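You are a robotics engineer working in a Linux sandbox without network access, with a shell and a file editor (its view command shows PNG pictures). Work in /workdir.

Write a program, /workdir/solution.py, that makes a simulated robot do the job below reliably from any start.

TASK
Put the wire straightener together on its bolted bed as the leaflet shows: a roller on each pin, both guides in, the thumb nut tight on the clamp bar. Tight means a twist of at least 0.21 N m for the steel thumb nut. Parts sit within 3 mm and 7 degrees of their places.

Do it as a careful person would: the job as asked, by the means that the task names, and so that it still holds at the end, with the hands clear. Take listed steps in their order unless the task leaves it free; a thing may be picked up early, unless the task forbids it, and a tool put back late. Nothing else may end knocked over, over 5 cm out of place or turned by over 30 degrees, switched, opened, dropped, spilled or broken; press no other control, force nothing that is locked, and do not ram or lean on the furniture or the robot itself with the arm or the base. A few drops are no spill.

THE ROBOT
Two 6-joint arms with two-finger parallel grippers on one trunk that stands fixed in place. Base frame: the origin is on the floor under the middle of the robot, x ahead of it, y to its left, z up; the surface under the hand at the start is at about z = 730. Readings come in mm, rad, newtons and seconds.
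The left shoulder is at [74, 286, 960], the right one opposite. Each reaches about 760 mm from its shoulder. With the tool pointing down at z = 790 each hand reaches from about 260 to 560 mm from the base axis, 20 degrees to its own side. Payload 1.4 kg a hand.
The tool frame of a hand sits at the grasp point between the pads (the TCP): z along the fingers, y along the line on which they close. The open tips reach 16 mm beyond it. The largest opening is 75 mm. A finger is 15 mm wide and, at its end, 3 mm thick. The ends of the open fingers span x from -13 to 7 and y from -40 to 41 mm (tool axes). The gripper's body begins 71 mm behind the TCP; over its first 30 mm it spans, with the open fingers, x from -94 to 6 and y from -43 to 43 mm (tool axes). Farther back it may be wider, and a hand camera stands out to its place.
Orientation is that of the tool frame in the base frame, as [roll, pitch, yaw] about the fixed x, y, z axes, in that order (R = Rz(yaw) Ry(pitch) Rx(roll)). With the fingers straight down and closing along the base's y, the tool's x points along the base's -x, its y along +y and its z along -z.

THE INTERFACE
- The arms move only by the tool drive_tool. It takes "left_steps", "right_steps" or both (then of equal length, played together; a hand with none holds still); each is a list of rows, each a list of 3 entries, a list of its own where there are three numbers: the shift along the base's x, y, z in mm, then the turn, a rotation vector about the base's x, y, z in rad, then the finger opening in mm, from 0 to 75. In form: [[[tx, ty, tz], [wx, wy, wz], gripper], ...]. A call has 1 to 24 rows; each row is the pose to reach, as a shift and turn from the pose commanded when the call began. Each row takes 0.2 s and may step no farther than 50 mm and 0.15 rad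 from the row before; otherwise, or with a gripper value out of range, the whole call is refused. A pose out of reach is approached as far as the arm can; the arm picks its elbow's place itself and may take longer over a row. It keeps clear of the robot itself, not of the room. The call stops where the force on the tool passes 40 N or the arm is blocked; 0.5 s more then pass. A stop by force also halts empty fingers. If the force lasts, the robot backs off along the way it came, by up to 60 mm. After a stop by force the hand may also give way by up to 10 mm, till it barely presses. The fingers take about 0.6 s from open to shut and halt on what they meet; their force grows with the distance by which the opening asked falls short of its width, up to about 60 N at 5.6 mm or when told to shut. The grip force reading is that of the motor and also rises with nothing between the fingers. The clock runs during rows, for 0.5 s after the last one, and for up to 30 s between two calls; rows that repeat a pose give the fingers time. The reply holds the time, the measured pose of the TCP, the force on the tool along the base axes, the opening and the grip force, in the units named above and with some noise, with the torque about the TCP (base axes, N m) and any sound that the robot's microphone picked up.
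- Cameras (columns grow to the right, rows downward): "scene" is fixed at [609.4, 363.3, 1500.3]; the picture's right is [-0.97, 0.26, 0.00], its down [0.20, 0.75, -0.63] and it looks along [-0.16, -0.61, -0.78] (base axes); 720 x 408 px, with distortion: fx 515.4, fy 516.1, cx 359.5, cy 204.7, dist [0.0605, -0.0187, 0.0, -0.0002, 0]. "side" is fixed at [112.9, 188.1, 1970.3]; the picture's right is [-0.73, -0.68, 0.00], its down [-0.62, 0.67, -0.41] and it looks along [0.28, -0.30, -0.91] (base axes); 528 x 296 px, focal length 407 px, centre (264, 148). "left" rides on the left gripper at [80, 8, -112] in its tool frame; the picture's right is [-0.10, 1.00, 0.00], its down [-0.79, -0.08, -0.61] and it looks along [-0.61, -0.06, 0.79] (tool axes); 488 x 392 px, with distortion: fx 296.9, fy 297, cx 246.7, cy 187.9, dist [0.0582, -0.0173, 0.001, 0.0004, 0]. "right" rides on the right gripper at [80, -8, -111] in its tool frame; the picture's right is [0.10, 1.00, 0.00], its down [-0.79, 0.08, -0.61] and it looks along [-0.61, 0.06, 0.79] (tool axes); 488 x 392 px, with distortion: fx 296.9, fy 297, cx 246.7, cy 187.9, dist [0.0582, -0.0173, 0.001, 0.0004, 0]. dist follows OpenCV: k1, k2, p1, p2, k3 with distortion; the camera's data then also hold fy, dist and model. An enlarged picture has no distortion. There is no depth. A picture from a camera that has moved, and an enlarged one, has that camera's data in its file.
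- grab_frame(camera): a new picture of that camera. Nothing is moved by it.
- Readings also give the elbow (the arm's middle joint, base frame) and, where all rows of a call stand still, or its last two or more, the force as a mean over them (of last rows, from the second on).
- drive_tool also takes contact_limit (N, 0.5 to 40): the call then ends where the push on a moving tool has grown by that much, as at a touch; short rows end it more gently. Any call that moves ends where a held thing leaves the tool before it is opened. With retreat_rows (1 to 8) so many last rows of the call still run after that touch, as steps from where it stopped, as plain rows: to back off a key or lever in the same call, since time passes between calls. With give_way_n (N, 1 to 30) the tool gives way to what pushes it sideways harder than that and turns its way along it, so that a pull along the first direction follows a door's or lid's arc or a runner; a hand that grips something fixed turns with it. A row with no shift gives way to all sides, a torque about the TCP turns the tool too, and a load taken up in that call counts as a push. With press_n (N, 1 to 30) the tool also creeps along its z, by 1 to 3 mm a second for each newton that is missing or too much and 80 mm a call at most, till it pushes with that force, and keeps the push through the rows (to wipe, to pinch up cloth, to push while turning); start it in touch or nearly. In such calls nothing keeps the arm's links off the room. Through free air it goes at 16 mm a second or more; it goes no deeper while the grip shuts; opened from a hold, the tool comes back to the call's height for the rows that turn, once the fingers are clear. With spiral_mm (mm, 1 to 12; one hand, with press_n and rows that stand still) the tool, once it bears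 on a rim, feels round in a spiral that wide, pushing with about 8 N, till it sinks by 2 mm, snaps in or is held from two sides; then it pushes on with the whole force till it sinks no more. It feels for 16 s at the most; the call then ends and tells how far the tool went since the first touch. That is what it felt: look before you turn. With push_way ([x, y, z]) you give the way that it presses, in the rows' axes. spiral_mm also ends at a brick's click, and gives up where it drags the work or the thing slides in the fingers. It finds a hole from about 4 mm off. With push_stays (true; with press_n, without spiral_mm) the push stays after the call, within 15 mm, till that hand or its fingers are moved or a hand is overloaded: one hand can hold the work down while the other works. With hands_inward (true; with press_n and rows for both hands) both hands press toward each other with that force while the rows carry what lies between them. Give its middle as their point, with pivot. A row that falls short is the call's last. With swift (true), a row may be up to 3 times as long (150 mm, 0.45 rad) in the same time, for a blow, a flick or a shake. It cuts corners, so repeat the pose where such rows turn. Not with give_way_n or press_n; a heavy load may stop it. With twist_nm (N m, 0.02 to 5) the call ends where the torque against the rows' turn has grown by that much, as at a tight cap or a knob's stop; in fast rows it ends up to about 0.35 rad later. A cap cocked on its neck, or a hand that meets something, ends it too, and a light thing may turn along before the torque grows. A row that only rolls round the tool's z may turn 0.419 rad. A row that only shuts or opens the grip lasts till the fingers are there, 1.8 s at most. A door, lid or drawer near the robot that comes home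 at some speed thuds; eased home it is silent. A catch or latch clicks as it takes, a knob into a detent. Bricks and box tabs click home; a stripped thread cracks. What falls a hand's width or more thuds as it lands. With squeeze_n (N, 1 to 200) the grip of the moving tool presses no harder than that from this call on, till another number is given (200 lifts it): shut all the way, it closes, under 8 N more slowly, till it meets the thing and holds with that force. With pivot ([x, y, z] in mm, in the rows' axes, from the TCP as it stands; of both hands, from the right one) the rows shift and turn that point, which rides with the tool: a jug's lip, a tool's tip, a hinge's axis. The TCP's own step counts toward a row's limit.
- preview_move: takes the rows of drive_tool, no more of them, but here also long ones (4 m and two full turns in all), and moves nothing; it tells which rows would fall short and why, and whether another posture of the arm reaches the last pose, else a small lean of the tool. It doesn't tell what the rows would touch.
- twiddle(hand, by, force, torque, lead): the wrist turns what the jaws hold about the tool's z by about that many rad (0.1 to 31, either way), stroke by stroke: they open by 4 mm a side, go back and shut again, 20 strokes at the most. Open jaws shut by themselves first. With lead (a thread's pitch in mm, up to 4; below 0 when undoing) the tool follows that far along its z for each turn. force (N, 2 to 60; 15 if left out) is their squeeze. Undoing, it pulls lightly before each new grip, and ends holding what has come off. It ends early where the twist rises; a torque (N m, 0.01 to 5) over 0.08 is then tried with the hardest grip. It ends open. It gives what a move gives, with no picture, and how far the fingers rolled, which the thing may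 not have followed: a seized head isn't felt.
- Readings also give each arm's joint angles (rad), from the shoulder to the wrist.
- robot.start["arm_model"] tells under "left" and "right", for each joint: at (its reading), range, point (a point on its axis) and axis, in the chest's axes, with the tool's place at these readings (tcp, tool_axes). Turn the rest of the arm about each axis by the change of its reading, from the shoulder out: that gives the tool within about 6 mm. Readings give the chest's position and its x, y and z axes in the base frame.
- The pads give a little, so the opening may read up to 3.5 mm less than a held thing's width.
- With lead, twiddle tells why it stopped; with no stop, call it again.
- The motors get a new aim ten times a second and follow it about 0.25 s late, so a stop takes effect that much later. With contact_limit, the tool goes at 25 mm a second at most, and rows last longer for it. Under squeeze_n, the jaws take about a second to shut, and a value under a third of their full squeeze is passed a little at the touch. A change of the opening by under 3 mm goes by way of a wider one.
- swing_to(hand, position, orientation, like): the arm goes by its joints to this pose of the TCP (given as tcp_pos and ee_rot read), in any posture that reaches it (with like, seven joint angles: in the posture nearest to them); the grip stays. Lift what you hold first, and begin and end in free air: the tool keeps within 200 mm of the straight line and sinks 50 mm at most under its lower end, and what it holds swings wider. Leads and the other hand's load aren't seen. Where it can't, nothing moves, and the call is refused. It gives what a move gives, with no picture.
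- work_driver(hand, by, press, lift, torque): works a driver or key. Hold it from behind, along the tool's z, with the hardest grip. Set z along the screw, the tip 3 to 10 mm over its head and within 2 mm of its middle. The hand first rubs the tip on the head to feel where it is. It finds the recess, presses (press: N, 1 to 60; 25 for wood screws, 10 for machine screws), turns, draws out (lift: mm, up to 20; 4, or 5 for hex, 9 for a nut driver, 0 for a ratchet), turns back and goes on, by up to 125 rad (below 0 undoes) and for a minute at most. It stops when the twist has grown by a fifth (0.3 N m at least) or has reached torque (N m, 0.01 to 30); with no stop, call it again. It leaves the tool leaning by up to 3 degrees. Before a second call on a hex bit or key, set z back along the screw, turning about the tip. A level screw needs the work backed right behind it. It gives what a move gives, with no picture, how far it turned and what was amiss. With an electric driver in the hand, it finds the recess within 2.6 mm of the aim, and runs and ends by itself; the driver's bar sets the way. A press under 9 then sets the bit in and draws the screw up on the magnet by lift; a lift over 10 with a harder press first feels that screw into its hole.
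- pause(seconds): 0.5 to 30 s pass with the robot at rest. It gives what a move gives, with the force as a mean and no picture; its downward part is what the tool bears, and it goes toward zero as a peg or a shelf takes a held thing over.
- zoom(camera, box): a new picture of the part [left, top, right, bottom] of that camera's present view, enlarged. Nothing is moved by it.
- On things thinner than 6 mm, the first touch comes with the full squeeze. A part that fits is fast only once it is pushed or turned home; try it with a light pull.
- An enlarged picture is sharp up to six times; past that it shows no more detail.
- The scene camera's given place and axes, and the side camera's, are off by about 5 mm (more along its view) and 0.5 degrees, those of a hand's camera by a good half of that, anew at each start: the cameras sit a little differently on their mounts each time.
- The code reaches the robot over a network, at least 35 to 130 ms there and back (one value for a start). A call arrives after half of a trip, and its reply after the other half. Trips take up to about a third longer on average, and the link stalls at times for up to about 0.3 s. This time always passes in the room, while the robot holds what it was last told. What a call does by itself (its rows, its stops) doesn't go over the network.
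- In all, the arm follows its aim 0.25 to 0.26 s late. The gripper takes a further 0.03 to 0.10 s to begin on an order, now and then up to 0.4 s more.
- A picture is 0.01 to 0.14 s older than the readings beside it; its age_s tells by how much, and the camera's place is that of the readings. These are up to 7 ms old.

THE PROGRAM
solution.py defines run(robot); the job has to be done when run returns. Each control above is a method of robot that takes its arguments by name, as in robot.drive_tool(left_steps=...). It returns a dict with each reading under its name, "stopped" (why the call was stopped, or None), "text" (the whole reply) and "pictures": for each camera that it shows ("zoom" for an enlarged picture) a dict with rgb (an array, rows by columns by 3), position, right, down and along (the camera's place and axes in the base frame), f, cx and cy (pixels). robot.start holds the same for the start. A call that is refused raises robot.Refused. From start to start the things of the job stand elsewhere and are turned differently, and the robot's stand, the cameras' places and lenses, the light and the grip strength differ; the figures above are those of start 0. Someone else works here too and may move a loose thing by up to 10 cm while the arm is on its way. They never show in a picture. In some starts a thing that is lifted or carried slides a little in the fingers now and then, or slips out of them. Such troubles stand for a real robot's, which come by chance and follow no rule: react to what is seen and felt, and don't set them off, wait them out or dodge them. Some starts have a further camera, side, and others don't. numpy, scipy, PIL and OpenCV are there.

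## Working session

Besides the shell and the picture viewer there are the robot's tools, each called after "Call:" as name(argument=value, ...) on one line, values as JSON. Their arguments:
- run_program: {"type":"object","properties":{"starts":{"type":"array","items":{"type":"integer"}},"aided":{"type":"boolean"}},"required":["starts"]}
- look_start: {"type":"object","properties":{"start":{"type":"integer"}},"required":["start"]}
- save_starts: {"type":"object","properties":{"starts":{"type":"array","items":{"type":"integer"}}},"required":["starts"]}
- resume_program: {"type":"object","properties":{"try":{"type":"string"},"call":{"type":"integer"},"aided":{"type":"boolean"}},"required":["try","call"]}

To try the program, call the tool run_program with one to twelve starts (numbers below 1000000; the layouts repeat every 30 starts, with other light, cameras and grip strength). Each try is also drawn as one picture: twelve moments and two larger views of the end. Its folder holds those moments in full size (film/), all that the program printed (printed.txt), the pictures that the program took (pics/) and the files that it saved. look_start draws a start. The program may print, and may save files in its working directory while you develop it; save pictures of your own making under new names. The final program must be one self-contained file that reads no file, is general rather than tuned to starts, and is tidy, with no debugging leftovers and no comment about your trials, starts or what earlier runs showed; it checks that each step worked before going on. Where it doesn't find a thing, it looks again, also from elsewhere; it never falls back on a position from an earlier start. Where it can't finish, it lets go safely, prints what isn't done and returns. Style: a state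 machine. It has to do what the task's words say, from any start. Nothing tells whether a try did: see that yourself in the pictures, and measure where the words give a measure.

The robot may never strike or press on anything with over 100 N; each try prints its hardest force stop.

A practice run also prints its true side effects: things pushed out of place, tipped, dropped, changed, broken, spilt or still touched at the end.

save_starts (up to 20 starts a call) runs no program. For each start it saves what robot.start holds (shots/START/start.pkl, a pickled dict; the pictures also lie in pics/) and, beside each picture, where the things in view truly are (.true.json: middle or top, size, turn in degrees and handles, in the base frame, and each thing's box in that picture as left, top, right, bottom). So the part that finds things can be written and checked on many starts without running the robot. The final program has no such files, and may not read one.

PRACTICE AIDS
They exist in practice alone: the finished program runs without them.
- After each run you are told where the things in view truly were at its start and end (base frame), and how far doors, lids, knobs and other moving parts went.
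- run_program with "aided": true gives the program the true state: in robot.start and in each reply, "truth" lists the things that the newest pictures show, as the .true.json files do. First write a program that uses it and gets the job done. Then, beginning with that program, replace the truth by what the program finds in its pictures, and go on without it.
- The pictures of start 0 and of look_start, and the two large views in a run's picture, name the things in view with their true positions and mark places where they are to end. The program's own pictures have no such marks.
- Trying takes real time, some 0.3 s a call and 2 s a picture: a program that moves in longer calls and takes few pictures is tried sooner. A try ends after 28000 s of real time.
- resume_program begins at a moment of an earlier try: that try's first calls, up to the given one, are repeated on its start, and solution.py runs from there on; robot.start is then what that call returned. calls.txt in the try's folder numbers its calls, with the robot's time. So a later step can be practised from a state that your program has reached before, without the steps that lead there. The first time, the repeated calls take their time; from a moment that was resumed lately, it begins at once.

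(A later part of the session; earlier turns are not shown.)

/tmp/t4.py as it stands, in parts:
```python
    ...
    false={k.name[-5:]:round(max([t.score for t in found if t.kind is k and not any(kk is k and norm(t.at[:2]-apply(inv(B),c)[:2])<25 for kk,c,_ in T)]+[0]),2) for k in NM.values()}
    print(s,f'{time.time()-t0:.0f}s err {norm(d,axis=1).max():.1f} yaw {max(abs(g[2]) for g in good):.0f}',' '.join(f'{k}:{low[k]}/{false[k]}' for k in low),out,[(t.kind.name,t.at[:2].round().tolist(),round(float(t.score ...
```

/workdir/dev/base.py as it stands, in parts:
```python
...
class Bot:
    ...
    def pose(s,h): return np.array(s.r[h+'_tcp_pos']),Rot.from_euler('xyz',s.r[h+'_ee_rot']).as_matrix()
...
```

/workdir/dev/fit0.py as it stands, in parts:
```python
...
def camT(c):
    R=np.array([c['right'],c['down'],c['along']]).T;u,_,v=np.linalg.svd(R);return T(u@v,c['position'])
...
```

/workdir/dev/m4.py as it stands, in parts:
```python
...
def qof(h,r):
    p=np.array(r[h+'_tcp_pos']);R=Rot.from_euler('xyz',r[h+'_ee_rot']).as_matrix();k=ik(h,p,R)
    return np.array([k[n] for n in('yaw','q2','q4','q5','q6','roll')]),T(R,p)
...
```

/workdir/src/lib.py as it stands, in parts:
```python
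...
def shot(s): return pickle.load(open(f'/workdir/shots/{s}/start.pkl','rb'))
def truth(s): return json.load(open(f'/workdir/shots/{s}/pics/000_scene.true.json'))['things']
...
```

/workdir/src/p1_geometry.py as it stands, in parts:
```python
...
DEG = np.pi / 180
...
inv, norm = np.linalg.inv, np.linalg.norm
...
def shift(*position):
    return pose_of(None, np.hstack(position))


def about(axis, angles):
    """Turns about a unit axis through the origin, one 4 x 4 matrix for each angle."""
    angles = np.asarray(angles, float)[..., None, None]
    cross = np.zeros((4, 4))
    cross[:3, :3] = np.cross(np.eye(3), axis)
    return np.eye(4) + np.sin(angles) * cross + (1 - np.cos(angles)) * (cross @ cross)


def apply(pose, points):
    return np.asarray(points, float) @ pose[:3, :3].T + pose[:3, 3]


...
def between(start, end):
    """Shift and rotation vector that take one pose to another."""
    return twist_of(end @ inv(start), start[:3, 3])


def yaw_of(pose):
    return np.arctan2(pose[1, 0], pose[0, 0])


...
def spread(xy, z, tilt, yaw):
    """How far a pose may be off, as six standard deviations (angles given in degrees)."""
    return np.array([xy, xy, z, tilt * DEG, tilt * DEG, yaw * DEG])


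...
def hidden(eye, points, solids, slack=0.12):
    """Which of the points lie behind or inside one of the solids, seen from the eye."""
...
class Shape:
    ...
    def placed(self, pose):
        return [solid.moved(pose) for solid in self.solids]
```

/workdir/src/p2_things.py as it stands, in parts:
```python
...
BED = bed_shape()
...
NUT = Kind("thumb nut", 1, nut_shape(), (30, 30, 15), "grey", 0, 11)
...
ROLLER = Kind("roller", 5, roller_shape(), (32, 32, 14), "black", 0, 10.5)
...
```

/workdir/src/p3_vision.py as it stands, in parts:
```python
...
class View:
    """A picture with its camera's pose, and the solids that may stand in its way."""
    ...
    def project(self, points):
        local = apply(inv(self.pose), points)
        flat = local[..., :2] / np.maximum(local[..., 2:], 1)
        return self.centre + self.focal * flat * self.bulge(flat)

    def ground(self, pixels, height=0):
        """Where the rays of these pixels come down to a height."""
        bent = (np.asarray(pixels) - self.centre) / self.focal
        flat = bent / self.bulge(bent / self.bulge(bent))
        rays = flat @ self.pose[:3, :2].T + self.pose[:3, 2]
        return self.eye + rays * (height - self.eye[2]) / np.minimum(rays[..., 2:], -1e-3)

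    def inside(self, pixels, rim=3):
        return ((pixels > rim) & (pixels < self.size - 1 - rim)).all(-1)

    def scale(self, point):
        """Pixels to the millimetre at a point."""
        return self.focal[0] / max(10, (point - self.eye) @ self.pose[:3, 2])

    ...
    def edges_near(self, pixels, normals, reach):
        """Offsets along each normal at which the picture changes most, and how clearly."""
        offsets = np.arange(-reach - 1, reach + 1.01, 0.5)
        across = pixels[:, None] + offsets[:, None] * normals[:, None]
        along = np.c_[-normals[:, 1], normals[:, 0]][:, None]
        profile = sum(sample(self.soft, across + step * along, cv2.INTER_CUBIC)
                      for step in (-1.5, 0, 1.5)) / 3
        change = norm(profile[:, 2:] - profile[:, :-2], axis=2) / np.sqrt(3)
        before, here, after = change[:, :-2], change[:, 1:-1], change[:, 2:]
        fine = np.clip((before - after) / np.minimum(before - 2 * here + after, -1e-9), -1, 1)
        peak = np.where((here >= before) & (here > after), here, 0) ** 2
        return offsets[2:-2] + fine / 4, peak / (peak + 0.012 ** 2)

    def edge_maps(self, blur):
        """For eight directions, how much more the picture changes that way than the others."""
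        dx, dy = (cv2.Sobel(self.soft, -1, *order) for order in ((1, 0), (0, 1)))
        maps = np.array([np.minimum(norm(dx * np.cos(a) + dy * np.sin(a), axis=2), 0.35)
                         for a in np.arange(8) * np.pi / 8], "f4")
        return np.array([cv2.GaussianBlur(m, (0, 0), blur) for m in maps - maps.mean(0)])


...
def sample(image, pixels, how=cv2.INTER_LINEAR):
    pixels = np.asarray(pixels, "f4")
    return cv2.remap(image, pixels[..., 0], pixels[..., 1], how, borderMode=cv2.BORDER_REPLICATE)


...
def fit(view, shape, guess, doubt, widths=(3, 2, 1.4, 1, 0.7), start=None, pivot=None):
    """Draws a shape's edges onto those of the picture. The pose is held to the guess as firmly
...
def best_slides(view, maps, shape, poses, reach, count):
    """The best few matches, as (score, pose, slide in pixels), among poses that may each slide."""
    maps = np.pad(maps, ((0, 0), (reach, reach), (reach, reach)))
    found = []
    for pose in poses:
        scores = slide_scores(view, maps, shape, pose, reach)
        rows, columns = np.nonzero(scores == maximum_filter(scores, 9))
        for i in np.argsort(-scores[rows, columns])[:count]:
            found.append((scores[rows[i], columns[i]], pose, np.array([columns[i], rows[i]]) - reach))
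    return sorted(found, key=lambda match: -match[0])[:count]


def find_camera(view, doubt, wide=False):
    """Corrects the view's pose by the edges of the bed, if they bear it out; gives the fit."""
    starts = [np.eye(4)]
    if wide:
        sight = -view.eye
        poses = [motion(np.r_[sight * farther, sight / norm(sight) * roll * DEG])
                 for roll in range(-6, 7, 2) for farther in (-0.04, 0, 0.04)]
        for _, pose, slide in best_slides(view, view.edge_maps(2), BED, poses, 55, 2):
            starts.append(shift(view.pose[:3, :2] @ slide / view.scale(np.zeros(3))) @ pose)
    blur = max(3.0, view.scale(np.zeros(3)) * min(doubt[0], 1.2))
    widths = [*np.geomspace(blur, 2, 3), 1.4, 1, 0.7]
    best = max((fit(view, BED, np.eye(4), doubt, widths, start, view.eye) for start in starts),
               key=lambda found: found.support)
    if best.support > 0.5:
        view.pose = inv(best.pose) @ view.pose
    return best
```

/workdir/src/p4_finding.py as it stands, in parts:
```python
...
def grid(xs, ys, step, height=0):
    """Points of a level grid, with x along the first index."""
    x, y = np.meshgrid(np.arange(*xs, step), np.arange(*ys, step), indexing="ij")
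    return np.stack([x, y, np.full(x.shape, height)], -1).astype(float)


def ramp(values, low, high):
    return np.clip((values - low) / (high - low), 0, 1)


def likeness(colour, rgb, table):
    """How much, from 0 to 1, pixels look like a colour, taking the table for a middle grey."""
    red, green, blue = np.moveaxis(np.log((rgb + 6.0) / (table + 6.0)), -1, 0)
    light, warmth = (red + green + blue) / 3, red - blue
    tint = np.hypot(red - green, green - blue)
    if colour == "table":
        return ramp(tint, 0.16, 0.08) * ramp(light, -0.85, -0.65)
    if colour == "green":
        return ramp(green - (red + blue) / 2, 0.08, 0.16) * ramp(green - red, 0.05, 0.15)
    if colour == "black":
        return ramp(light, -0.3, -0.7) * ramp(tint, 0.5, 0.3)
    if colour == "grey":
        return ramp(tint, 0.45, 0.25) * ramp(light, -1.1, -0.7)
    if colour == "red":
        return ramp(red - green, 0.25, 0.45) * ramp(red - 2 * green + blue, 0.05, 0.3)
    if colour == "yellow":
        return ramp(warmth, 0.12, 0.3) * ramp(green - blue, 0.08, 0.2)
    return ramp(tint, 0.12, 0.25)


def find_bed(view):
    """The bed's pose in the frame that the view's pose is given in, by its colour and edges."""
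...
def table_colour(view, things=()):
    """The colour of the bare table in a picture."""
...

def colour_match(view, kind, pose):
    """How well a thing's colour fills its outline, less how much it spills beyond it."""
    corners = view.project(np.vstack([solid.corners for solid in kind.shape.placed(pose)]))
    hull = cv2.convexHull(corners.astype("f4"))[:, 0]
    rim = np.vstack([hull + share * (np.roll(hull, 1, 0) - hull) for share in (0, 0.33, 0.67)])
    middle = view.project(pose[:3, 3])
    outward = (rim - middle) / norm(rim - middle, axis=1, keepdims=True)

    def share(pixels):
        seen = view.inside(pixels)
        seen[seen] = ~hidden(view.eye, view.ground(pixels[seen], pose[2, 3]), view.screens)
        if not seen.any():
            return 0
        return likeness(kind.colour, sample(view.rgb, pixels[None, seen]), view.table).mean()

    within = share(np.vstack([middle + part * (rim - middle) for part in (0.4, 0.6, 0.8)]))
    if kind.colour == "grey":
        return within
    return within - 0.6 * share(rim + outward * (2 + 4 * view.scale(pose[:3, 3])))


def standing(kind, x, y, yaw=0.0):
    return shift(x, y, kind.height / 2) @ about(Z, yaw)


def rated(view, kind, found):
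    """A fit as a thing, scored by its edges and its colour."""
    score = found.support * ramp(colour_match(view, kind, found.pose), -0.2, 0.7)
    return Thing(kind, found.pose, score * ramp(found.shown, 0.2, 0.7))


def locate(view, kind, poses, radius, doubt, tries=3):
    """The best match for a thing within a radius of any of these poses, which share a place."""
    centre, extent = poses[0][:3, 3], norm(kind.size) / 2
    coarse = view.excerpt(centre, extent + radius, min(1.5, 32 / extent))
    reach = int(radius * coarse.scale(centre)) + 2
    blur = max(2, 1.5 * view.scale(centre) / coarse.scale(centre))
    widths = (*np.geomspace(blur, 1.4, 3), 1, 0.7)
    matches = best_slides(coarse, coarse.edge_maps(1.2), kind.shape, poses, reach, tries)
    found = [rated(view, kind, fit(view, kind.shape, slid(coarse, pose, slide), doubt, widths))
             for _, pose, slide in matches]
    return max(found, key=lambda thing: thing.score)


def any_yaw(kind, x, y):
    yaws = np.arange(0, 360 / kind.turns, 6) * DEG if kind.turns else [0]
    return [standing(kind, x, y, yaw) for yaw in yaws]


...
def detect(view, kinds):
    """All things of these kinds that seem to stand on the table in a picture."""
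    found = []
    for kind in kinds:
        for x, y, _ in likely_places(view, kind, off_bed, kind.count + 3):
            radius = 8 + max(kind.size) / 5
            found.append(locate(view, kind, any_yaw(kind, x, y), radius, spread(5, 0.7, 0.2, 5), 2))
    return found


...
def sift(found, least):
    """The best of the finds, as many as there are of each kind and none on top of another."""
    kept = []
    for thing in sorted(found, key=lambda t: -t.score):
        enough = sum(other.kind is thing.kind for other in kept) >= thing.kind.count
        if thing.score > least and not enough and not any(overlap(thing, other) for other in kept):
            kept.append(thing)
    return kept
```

View /tmp/a.png

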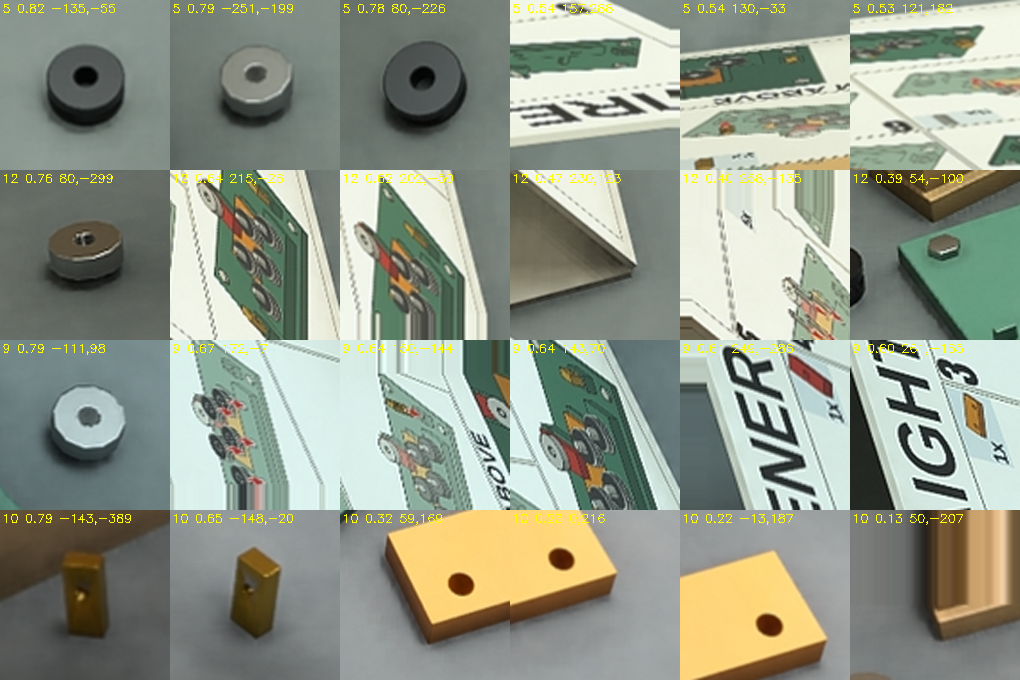

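```bash
cd /workdir/src; python3 - <<'E'
s=open('p3_vision.py').read()
old=s[s.index("        profile = sum(sample(self.soft"):s.index("    def edge_maps")]
new='''        lines = [sample(self.soft, across + step * along, cv2.INTER_CUBIC) for step in (-1.5, 0, 1.5)]
        profile = sum(lines) / 3
        change = norm(profile[:, 2:] - profile[:, :-2], axis=2) / np.sqrt(3)
        askew = norm(lines[2] - lines[0], axis=2)[:, 2:-2] / np.sqrt(3) / 3
        before, here, after = change[:, :-2], change[:, 1:-1], change[:, 2:]
        fine = np.clip((before - after) / np.minimum(before - 2 * here + after, -1e-9), -1, 1)
        peak = np.where((here >= before) & (here > after), here, 0) ** 2
        clarity = peak / (peak + 0.012 ** 2) / (1 + (askew / (0.35 * here + 1e-6)) ** 4)
        return offsets[2:-2] + fine / 4, clarity

'''
s=s.replace(old,new);open('p3_vision.py','w').write(s)
E
cat > /tmp/t6.py <<'E'
import sys;sys.path.insert(0,'/workdir/src')
from lib import *
NM={'grooved roller':ROLLER,'steel thumb nut':NUT}
for s in (1,2,5,9,10,12,14,15,16,17,19):
    P=pickle.load(open(f'/workdir/runs/010_start{s}/tiles.pkl','rb'));V=[View(p) for p in P]
    f=find_bed(V[0]);f=fit(V[1],BED,f.pose,spread(10,8,.5,3));M=f.pose;B=shift(M[:2,3],730)@about(Z,yaw_of(M));out={ROLLER:[],NUT:[]}
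    for v in V:v.pose=inv(M)@v.read_pose;v.table=table_colour(v)
    for t in truth(s):
        if t['name'] not in NM:continue
        k=NM[t['name']];c=apply(inv(B),t['centre']);v=min(V[2:],key=lambda v:abs(v.project(c)/v.size-.5).max())
        p=locate(v,k,[standing(k,*c[:2])],20,spread(5,.7,.2,5)).pose
        sup=[fit(v,kk.shape,standing(kk,*p[:2,3]),spread(5,.7,.2,5)).support for kk in(ROLLER,NUT)]
        hull=cv2.convexHull(v.project(k.shape.placed(p)[0].corners).astype('f4'))[:,0];m=v.project(p[:3,3])
        px=np.vstack([m+a*(hull-m) for a in(.4,.6,.8)]);L=np.log((sample(v.rgb,px[None])[0]+6.)/(v.table+6)).mean(1)
        out[k].append(np.r_[np.quantile(L,[.15,.5]),sup[0]-sup[1]])
    print(s,'roller max q15,q50, min dsup',np.max(out[ROLLER],0)[:2],np.min(out[ROLLER],0)[2].round(2),'nut',out[NUT][0])
E
python3 /tmp/t6.py
```

```text
1 roller max q15,q50, min dsup [-1.73 -1.04] -0.0 nut [-0.72 -0.16 -0.12]
2 roller max q15,q50, min dsup [-1.56 -1.14] -0.0 nut [-0.64 -0.05 -0.19]
5 roller max q15,q50, min dsup [-0.76 -0.26] 0.01 nut [-0.6   0.18 -0.14]
9 roller max q15,q50, min dsup [-1.69 -1.08] 0.0 nut [-0.61  0.5  -0.18]
10 roller max q15,q50, min dsup [-1.72 -1.12] -0.04 nut [-0.6  -0.22 -0.12]
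12 roller max q15,q50, min dsup [-1.8 -1.3] 0.01 nut [-1.07 -0.56 -0.11]
14 roller max q15,q50, min dsup [-1.57 -0.84] 0.01 nut [-0.59 -0.3  -0.23]
15 roller max q15,q50, min dsup [-1.36 -0.77] -0.02 nut [-0.56  0.18 -0.15]
16 roller max q15,q50, min dsup [-1.89 -0.96] -0.02 nut [-0.62 -0.06 -0.13]
17 roller max q15,q50, min dsup [-1.59 -0.92] 0.02 nut [-0.56  0.06 -0.13]
19 roller max q15,q50, min dsup [-1.54 -0.98] -0.02 nut [-0.72 -0.54 -0.1 ]
```

```bash
cd /workdir/src; python3 - <<'E'
s=open('p4_finding.py').read()
old=s[s.index("def colour_match"):s.index("def standing")]
new='''def colours_of(view, kind, pose):
    """Colours that a picture has inside a thing's outline, and just outside it."""
    corners = view.project(np.vstack([solid.corners for solid in kind.shape.placed(pose)]))
    hull = cv2.convexHull(corners.astype("f4"))[:, 0]
    rim = np.vstack([hull + share * (np.roll(hull, 1, 0) - hull) for share in (0, 0.33, 0.67)])
    middle = view.project(pose[:3, 3])
    outward = (rim - middle) / norm(rim - middle, axis=1, keepdims=True)
    for pixels in (np.vstack([middle + part * (rim - middle) for part in (0.4, 0.6, 0.8)]),
                   rim + outward * (2 + 4 * view.scale(pose[:3, 3]))):
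        seen = view.inside(pixels) & ~hidden(view.eye, view.ground(pixels, pose[2, 3]), view.screens)
        yield sample(view.rgb, pixels[None])[0, seen] if seen.any() else view.table[None]


def colour_match(view, kind, pose):
    """How well a thing's colour fills its outline, less how much it spills beyond it."""
    within, beyond = (likeness(kind.colour, colours, view.table).mean()
                      for colours in colours_of(view, kind, pose))
    if kind.colour == "grey":
        return within
    return min(1, within * (2 if kind.colour == "black" else 1)) - 0.6 * beyond


'''
s=s.replace(old,new)
s=s.replace('''def any_yaw(''','''def roller_or_nut(view, thing):
    """Tells the two discs apart, by their bores and by how dark their sides are."""
    roller, nut = (fit(view, kind.shape, thing.pose, spread(5, 1, 0.2, 5)) for kind in (ROLLER, NUT))
    within, _ = colours_of(view, ROLLER, roller.pose)
    light = np.quantile(np.log((within + 6.0) / (view.table + 6.0)).mean(1), 0.15)
    if (roller.support - nut.support + 0.06) / 0.04 - (light + 1.05) / 0.3 > 0:
        return rated(view, ROLLER, roller)
    return rated(view, NUT, nut)


def any_yaw(''')
s=s.replace('''            found.append(locate(view, kind, any_yaw(kind, x, y), radius, spread(5, 0.7, 0.2, 5), 2))
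''','''            thing = locate(view, kind, any_yaw(kind, x, y), radius, spread(5, 0.7, 0.2, 5))
            found.append(roller_or_nut(view, thing) if kind in (ROLLER, NUT) else thing)
''')
s=s.replace("tries=3):","tries=4):")
s=s.replace('''return ramp(light, -0.3, -0.7) * ramp(tint, 0.5, 0.3)''','''return ramp(light, -0.2, -0.7) * ramp(tint, 0.5, 0.3)''')
open('p4_finding.py','w').write(s)
E
sed -i "s/if not any(t is g\[0\] for g in good)\])/if not any(t is g[0] for g in good) and not (t.kind is REEL and abs(t.at[1]-315)<9)])/" /tmp/t4.py
python3 /tmp/t4.py 1,2,4,5,9,10 > /tmp/o1 2>&1 & python3 /tmp/t4.py 12,14,15,16,17,19; wait; cat /tmp/o1
```

```text
12 5s err 1.6 yaw 5 block:0.8/0.44 oller:0.79/0.3 guide:0.74/0.41 p bar:0.8/0.14 b nut:0.7/0.24  rack:0.76/0.4 [] []
14 6s err 2.1 yaw 3 block:0.8/0.55 oller:0.65/0.42 guide:0.71/0.32 p bar:0.84/0.15 b nut:0.78/0.43  rack:9/0.79 [] [('pin rack', [-44.0, -186.0], 0.79), ('reel', [215.0, 401.0], 0.28)]
15 7s err 3.8 yaw 2 block:0.78/0.55 oller:0.76/0.28 guide:0.67/0.5 p bar:0.77/0.11 b nut:0.76/0.35  rack:0.78/0.42 [] [('reel', [-181.0, -472.0], 0.27)]
16 5s err 4.0 yaw 25 block:0.78/0.38 oller:0.76/0.3 guide:0.55/0.52 p bar:0.71/0.21 b nut:0.73/0.34  rack:0.73/0.3 [] [('reel', [-342.0, 125.0], 0.26)]
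17 8s err 2.9 yaw 6 block:0.8/0.5 oller:0.81/0.29 guide:0.71/0.33 p bar:0.8/0.11 b nut:0.77/0.32  rack:0.78/0.39 [] []
19 7s err 2.6 yaw 1 block:0.77/0.52 oller:0.72/0.34 guide:0.72/0.48 p bar:0.76/0.22 b nut:0.68/0.37  rack:0.73/0.35 [] [('reel', [-325.0, -27.0], 0.42)]
1 7s err 2.9 yaw 4 block:0.78/0.55 oller:0.76/0.36 guide:0.69/0.36 p bar:0.8/0.11 b nut:0.68/0.31  rack:0.76/0.41 [] []
2 7s err 1.6 yaw 5 block:0.77/0.47 oller:0.78/0.35 guide:0.68/0.39 p bar:0.78/0.1 b nut:0.79/0.36  rack:0.77/0.31 [] []
4 6s err 2.6 yaw 0 block:0.81/0.47 oller:0.79/0.3 guide:0.7/0.29 p bar:0.8/0.08 b nut:0.75/0.39  rack:0.75/0.27 ['MISS roller [-166. -256.] []', 'MISS roller [-208. -394.] []', 'MISS guide [-159. -314.] []'] [('roller', [-127.0, -286.0], 0.3), ('guide', [251.0, -49.0], 0.29), ('reel', [-315.0, -450.0], 0.28), ('roller', [-84.0, -421.0], 0.23)]
5 6s err 4.3 yaw 1 block:0.79/0.55 oller:0.67/0.36 guide:0.61/0.34 p bar:0.78/0.13 b nut:0.72/0.38  rack:0.73/0.33 [] []
9 8s err 1.5 yaw 5 block:0.79/0.47 oller:0.8/0.27 guide:0.74/0.58 p bar:0.79/0.16 b nut:0.75/0.41  rack:0.76/0.38 [] [('reel', [-327.0, -274.0], 0.38)]
10 5s err 3.1 yaw 5 block:0.78/0.39 oller:0.74/0.27 guide:0.67/0.55 p bar:0.77/0 b nut:0.68/0.23  rack:0.71/0.31 ['MISS guide [-142.  -28.] [0.48 0.48 0.2  0.49 0.5  0.16]'] [('guide', [-332.0, -8.0], 0.55), ('reel', [-338.0, -54.0], 0.39)]
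```

```bash
cd /workdir/src; python3 - <<'E'
s=open('p3_vision.py').read()
old=s[s.index('''    return sorted(found, key=lambda match: -match[0])[:count]'''):s.index("def find_camera")]
new='''    kept = []
    for score, pose, slide in sorted(found, key=lambda match: -match[0]):
        if len(kept) < count and not any(
                norm(slide - near) < 4 and norm(between(pose, like)[3:]) < 14 * DEG
                for _, like, near in kept):
            kept.append((score, pose, slide))
    return kept


'''
s=s.replace(old,new)
s=s.replace('"""The best few matches, as (score, pose, slide in pixels), among poses that may each slide."""','"""The best few distinct matches, as (score, pose, slide in pixels), among sliding poses."""')
open('p3_vision.py','w').write(s)
s=open('p4_finding.py').read()
s=s.replace("radius, spread(5, 0.7, 0.2, 5))","radius, spread(5, 0.7, 0.2, 15))")
s+='''

def table_edges(view):
    """The x of the table's near edge and the y of its right edge, where the wall stands."""
    step = 3
    points = grid((-450, 120), (-600, 200), step)
    pixels = view.project(points)
    bare = (likeness("table", sample(view.rgb, pixels), view.table) - 0.45) * view.inside(pixels)
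    xs, ys = points[:, 0, 0], points[0, :, 1]
    near = xs[np.cumsum(bare[::-1, ys > -330].mean(1))[::-1].argmax()]
    right = ys[np.cumsum(bare[xs > -230, ::-1].mean(0))[::-1].argmax()]
    return min(near, -150), min(right, -250)
'''
open('p4_finding.py','w').write(s)
E
cat > /tmp/t7.py <<'E'
import sys;sys.path.insert(0,'/workdir/src')
from lib import *
B=pickle.load(open('/workdir/dev/beds.pkl','rb'))
for s in range(20):
    o=[]
    for k in(s,s+30):
        v=View(shot(k)['pictures']['scene']);M=B[k];v.pose=inv(M)@v.read_pose;v.table=table_colour(v);e=table_edges(v)
        P=np.array([apply(inv(shift(M[:2,3],730)@about(Z,yaw_of(M))),t['centre']) for t in truth(k) if 'reel' not in t['name']])
        o.append(f'{e[0]:.0f},{e[1]:.0f} parts {P[:,0].min():.0f},{P[:,1].min():.0f},{P[:,0].max():.0f},{P[:,1].max():.0f}')
    print(s,*o,sep=' | ')
E
python3 /tmp/t7.py;python3 /tmp/t4.py 5,10,15,16
```

```text
0 | -318,-429 parts -269,-364,85,113 | -318,-426 parts -270,-362,84,115
1 | -309,-429 parts -249,-373,103,210 | -450,-435 parts -236,-360,120,224
2 | -315,-429 parts -243,-364,37,17 | -450,-426 parts -235,-369,45,12
3 | -318,-426 parts -285,-335,80,211 | -318,-426 parts -276,-323,89,223
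4 | -450,-405 parts -207,-395,94,198 | -315,-426 parts -203,-395,98,197
5 | -318,-432 parts -271,-381,193,189 | -318,-429 parts -273,-382,190,189
6 | -318,-429 parts -276,-341,114,261 | -318,-435 parts -256,-336,127,271
7 | -318,-432 parts -249,-356,86,183 | -318,-435 parts -247,-372,85,168
8 | -315,-429 parts -268,-330,67,221 | -315,-432 parts -281,-322,54,230
9 | -315,-429 parts -265,-356,59,98 | -450,-435 parts -269,-363,51,92
10 | -315,-429 parts -257,-394,165,172 | -315,-429 parts -272,-386,150,180
11 | -315,-429 parts -181,-390,108,163 | -315,-426 parts -169,-399,119,154
12 | -315,-426 parts -274,-384,86,196 | -315,-429 parts -269,-386,92,193
13 | -318,-429 parts -261,-335,103,199 | -318,-429 parts -264,-337,102,198
14 | -321,-432 parts -277,-419,92,194 | -318,-429 parts -266,-408,102,205
15 | -321,-432 parts -219,-396,34,222 | -318,-432 parts -229,-388,20,230
16 | -318,-429 parts -277,-342,124,202 | -321,-426 parts -289,-364,113,180
17 | -315,-432 parts -286,-342,146,173 | -318,-429 parts -277,-358,155,156
18 | -315,-429 parts -259,-391,161,167 | -321,-432 parts -260,-398,160,159
19 | -315,-432 parts -297,-326,102,163 | -450,-429 parts -288,-329,110,160
5 6s err 8.6 yaw 2 block:0.79/0.55 oller:0.67/0.36 guide:0.63/0.49 p bar:0.78/0.13 b nut:0.72/0.38  rack:0.72/0.33 [] []
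10 6s err 3.2 yaw 13 block:0.77/0.39 oller:0.74/0.27 guide:0.62/0.52 p bar:0.77/0 b nut:0.68/0.23  rack:0.71/0.31 [] [('reel', [-338.0, -54.0], 0.4)]
15 7s err 3.8 yaw 2 block:0.78/0.55 oller:0.75/0.28 guide:0.67/0.49 p bar:0.78/0.11 b nut:0.76/0.35  rack:0.77/0.42 [] [('reel', [-181.0, -472.0], 0.26)]
16 5s err 3.9 yaw 26 block:0.78/0.38 oller:0.76/0.29 guide:0.54/0.51 p bar:0.71/0.2 b nut:0.73/0.33  rack:0.73/0.29 [] [('reel', [-342.0, 125.0], 0.26)]
```

```bash
cd /workdir/dev; cat e5.py | tail -32; python3 - <<'E'
import pickle,numpy as np
from m4 import *
np.set_printoptions(precision=4)
L=pickle.load(open('../runs/007_start0/log.pkl','rb'))
print({k:v for k,v in L[20]['r'].items() if k.startswith('right')})
for h in SH:
    d=np.array([np.array(l['r'][h+'_joint angles'])[[0,1,3,4,5,6]]*(np.array([-1,1,1,1,1,-1]) if 0 else 1) for l in L if l['cam']==h]);q=np.array([qof(h,l['r'])[0] for l in L if l['cam']==h])
    sg=np.sign((d*q).sum(0));print(h,sg,np.degrees((d*sg-q).mean(0)),np.degrees((d*sg-q).std(0)))
    e=[(inv(qof(h,l['r'])[1])@camT(l['pic']))[:3,3] for l in L if l['cam']==h];print(np.mean(e,0),np.std(e,0))
E
```

```text
def run(robot):
    b=Bot(robot);h='right';rng=np.random.default_rng(0)
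    b.go('left',np.array([230,380,1020.]),toolR(0.3,0))
    b.go(h,np.array([480,-100,900.]),toolR(.4,.4))
    p=np.array([540,-40,840.]);R=toolR(.45,.5)
    b.r=robot.swing_to(hand=h,position=p.tolist(),orientation=Rot.from_matrix(R).as_euler('xyz').tolist())
    k=ik(h,p,R);q=np.array([k[n] for n in('yaw','q2','q4','q5','q6','roll')]);q0=q.copy();C=T(R,p);d=np.ones(6);amp=np.radians([.8,1.2,1.6,2.5,2.5,3])
    for i in range(70):
        if i<48:
            d=np.where(abs(q-q0)>amp,-np.sign(q-q0),d);qn=q+d*amp/np.array([5,6,5.5,4.5,6.5,5])
        else: qn=q0+rng.uniform(-1,1,6)*amp
        rows=[]
        for f in ((.5,1,1,1) if i<60 else (.1,.35,.65,.9,1,1,1,1)):
            N=chain(h,q+(qn-q)*f)[0];rows.append([(N[:3,3]-C[:3,3]).tolist(),rlog(N[:3,:3]@C[:3,:3].T).tolist(),75])
        b.r=robot.drive_tool(right_steps=rows);C=N;q=qn;b.pic(h,None,q.copy())
    b.save()
{'right_tcp_pos': [524.6, -127.0, 879.9], 'right_ee_rot': [-3.114, 0.199, -1.649], 'right_wrist_force': [-5.6, -2.0, -1.0], 'right_moment': [0.0, -0.06, 0.04], 'right_opening': 75.0, 'right_grasp_force': 0.0, 'right_joint angles': [0.38, 0.955, 0.0, 0.805, 1.265, 1.405, -1.1], 'right_elbow': [280.9, -212.6, 1110.8], "right joints allow a turn about the tool's z of": [0.698, -0.873]}
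left [-1.  1.  1.  1.  1. -1.] [ 0.0157 -0.0259  0.0105 -0.019  89.9936  0.009 ] [0.0538 0.0839 0.1154 0.0921 0.051  0.045 ]
[  79.6734    8.0789 -110.6538] [0.6515 0.7207 0.775 ]
right [ 1.  1.  1.  1. -1.  1.] [  0.0084  -0.0046  -0.0036   0.0118 -90.0095  -0.0021] [0.0361 0.0531 0.0817 0.0731 0.0475 0.0493]
[  79.5707   -8.3059 -110.6161] [0.6268 0.9726 0.6959]
```

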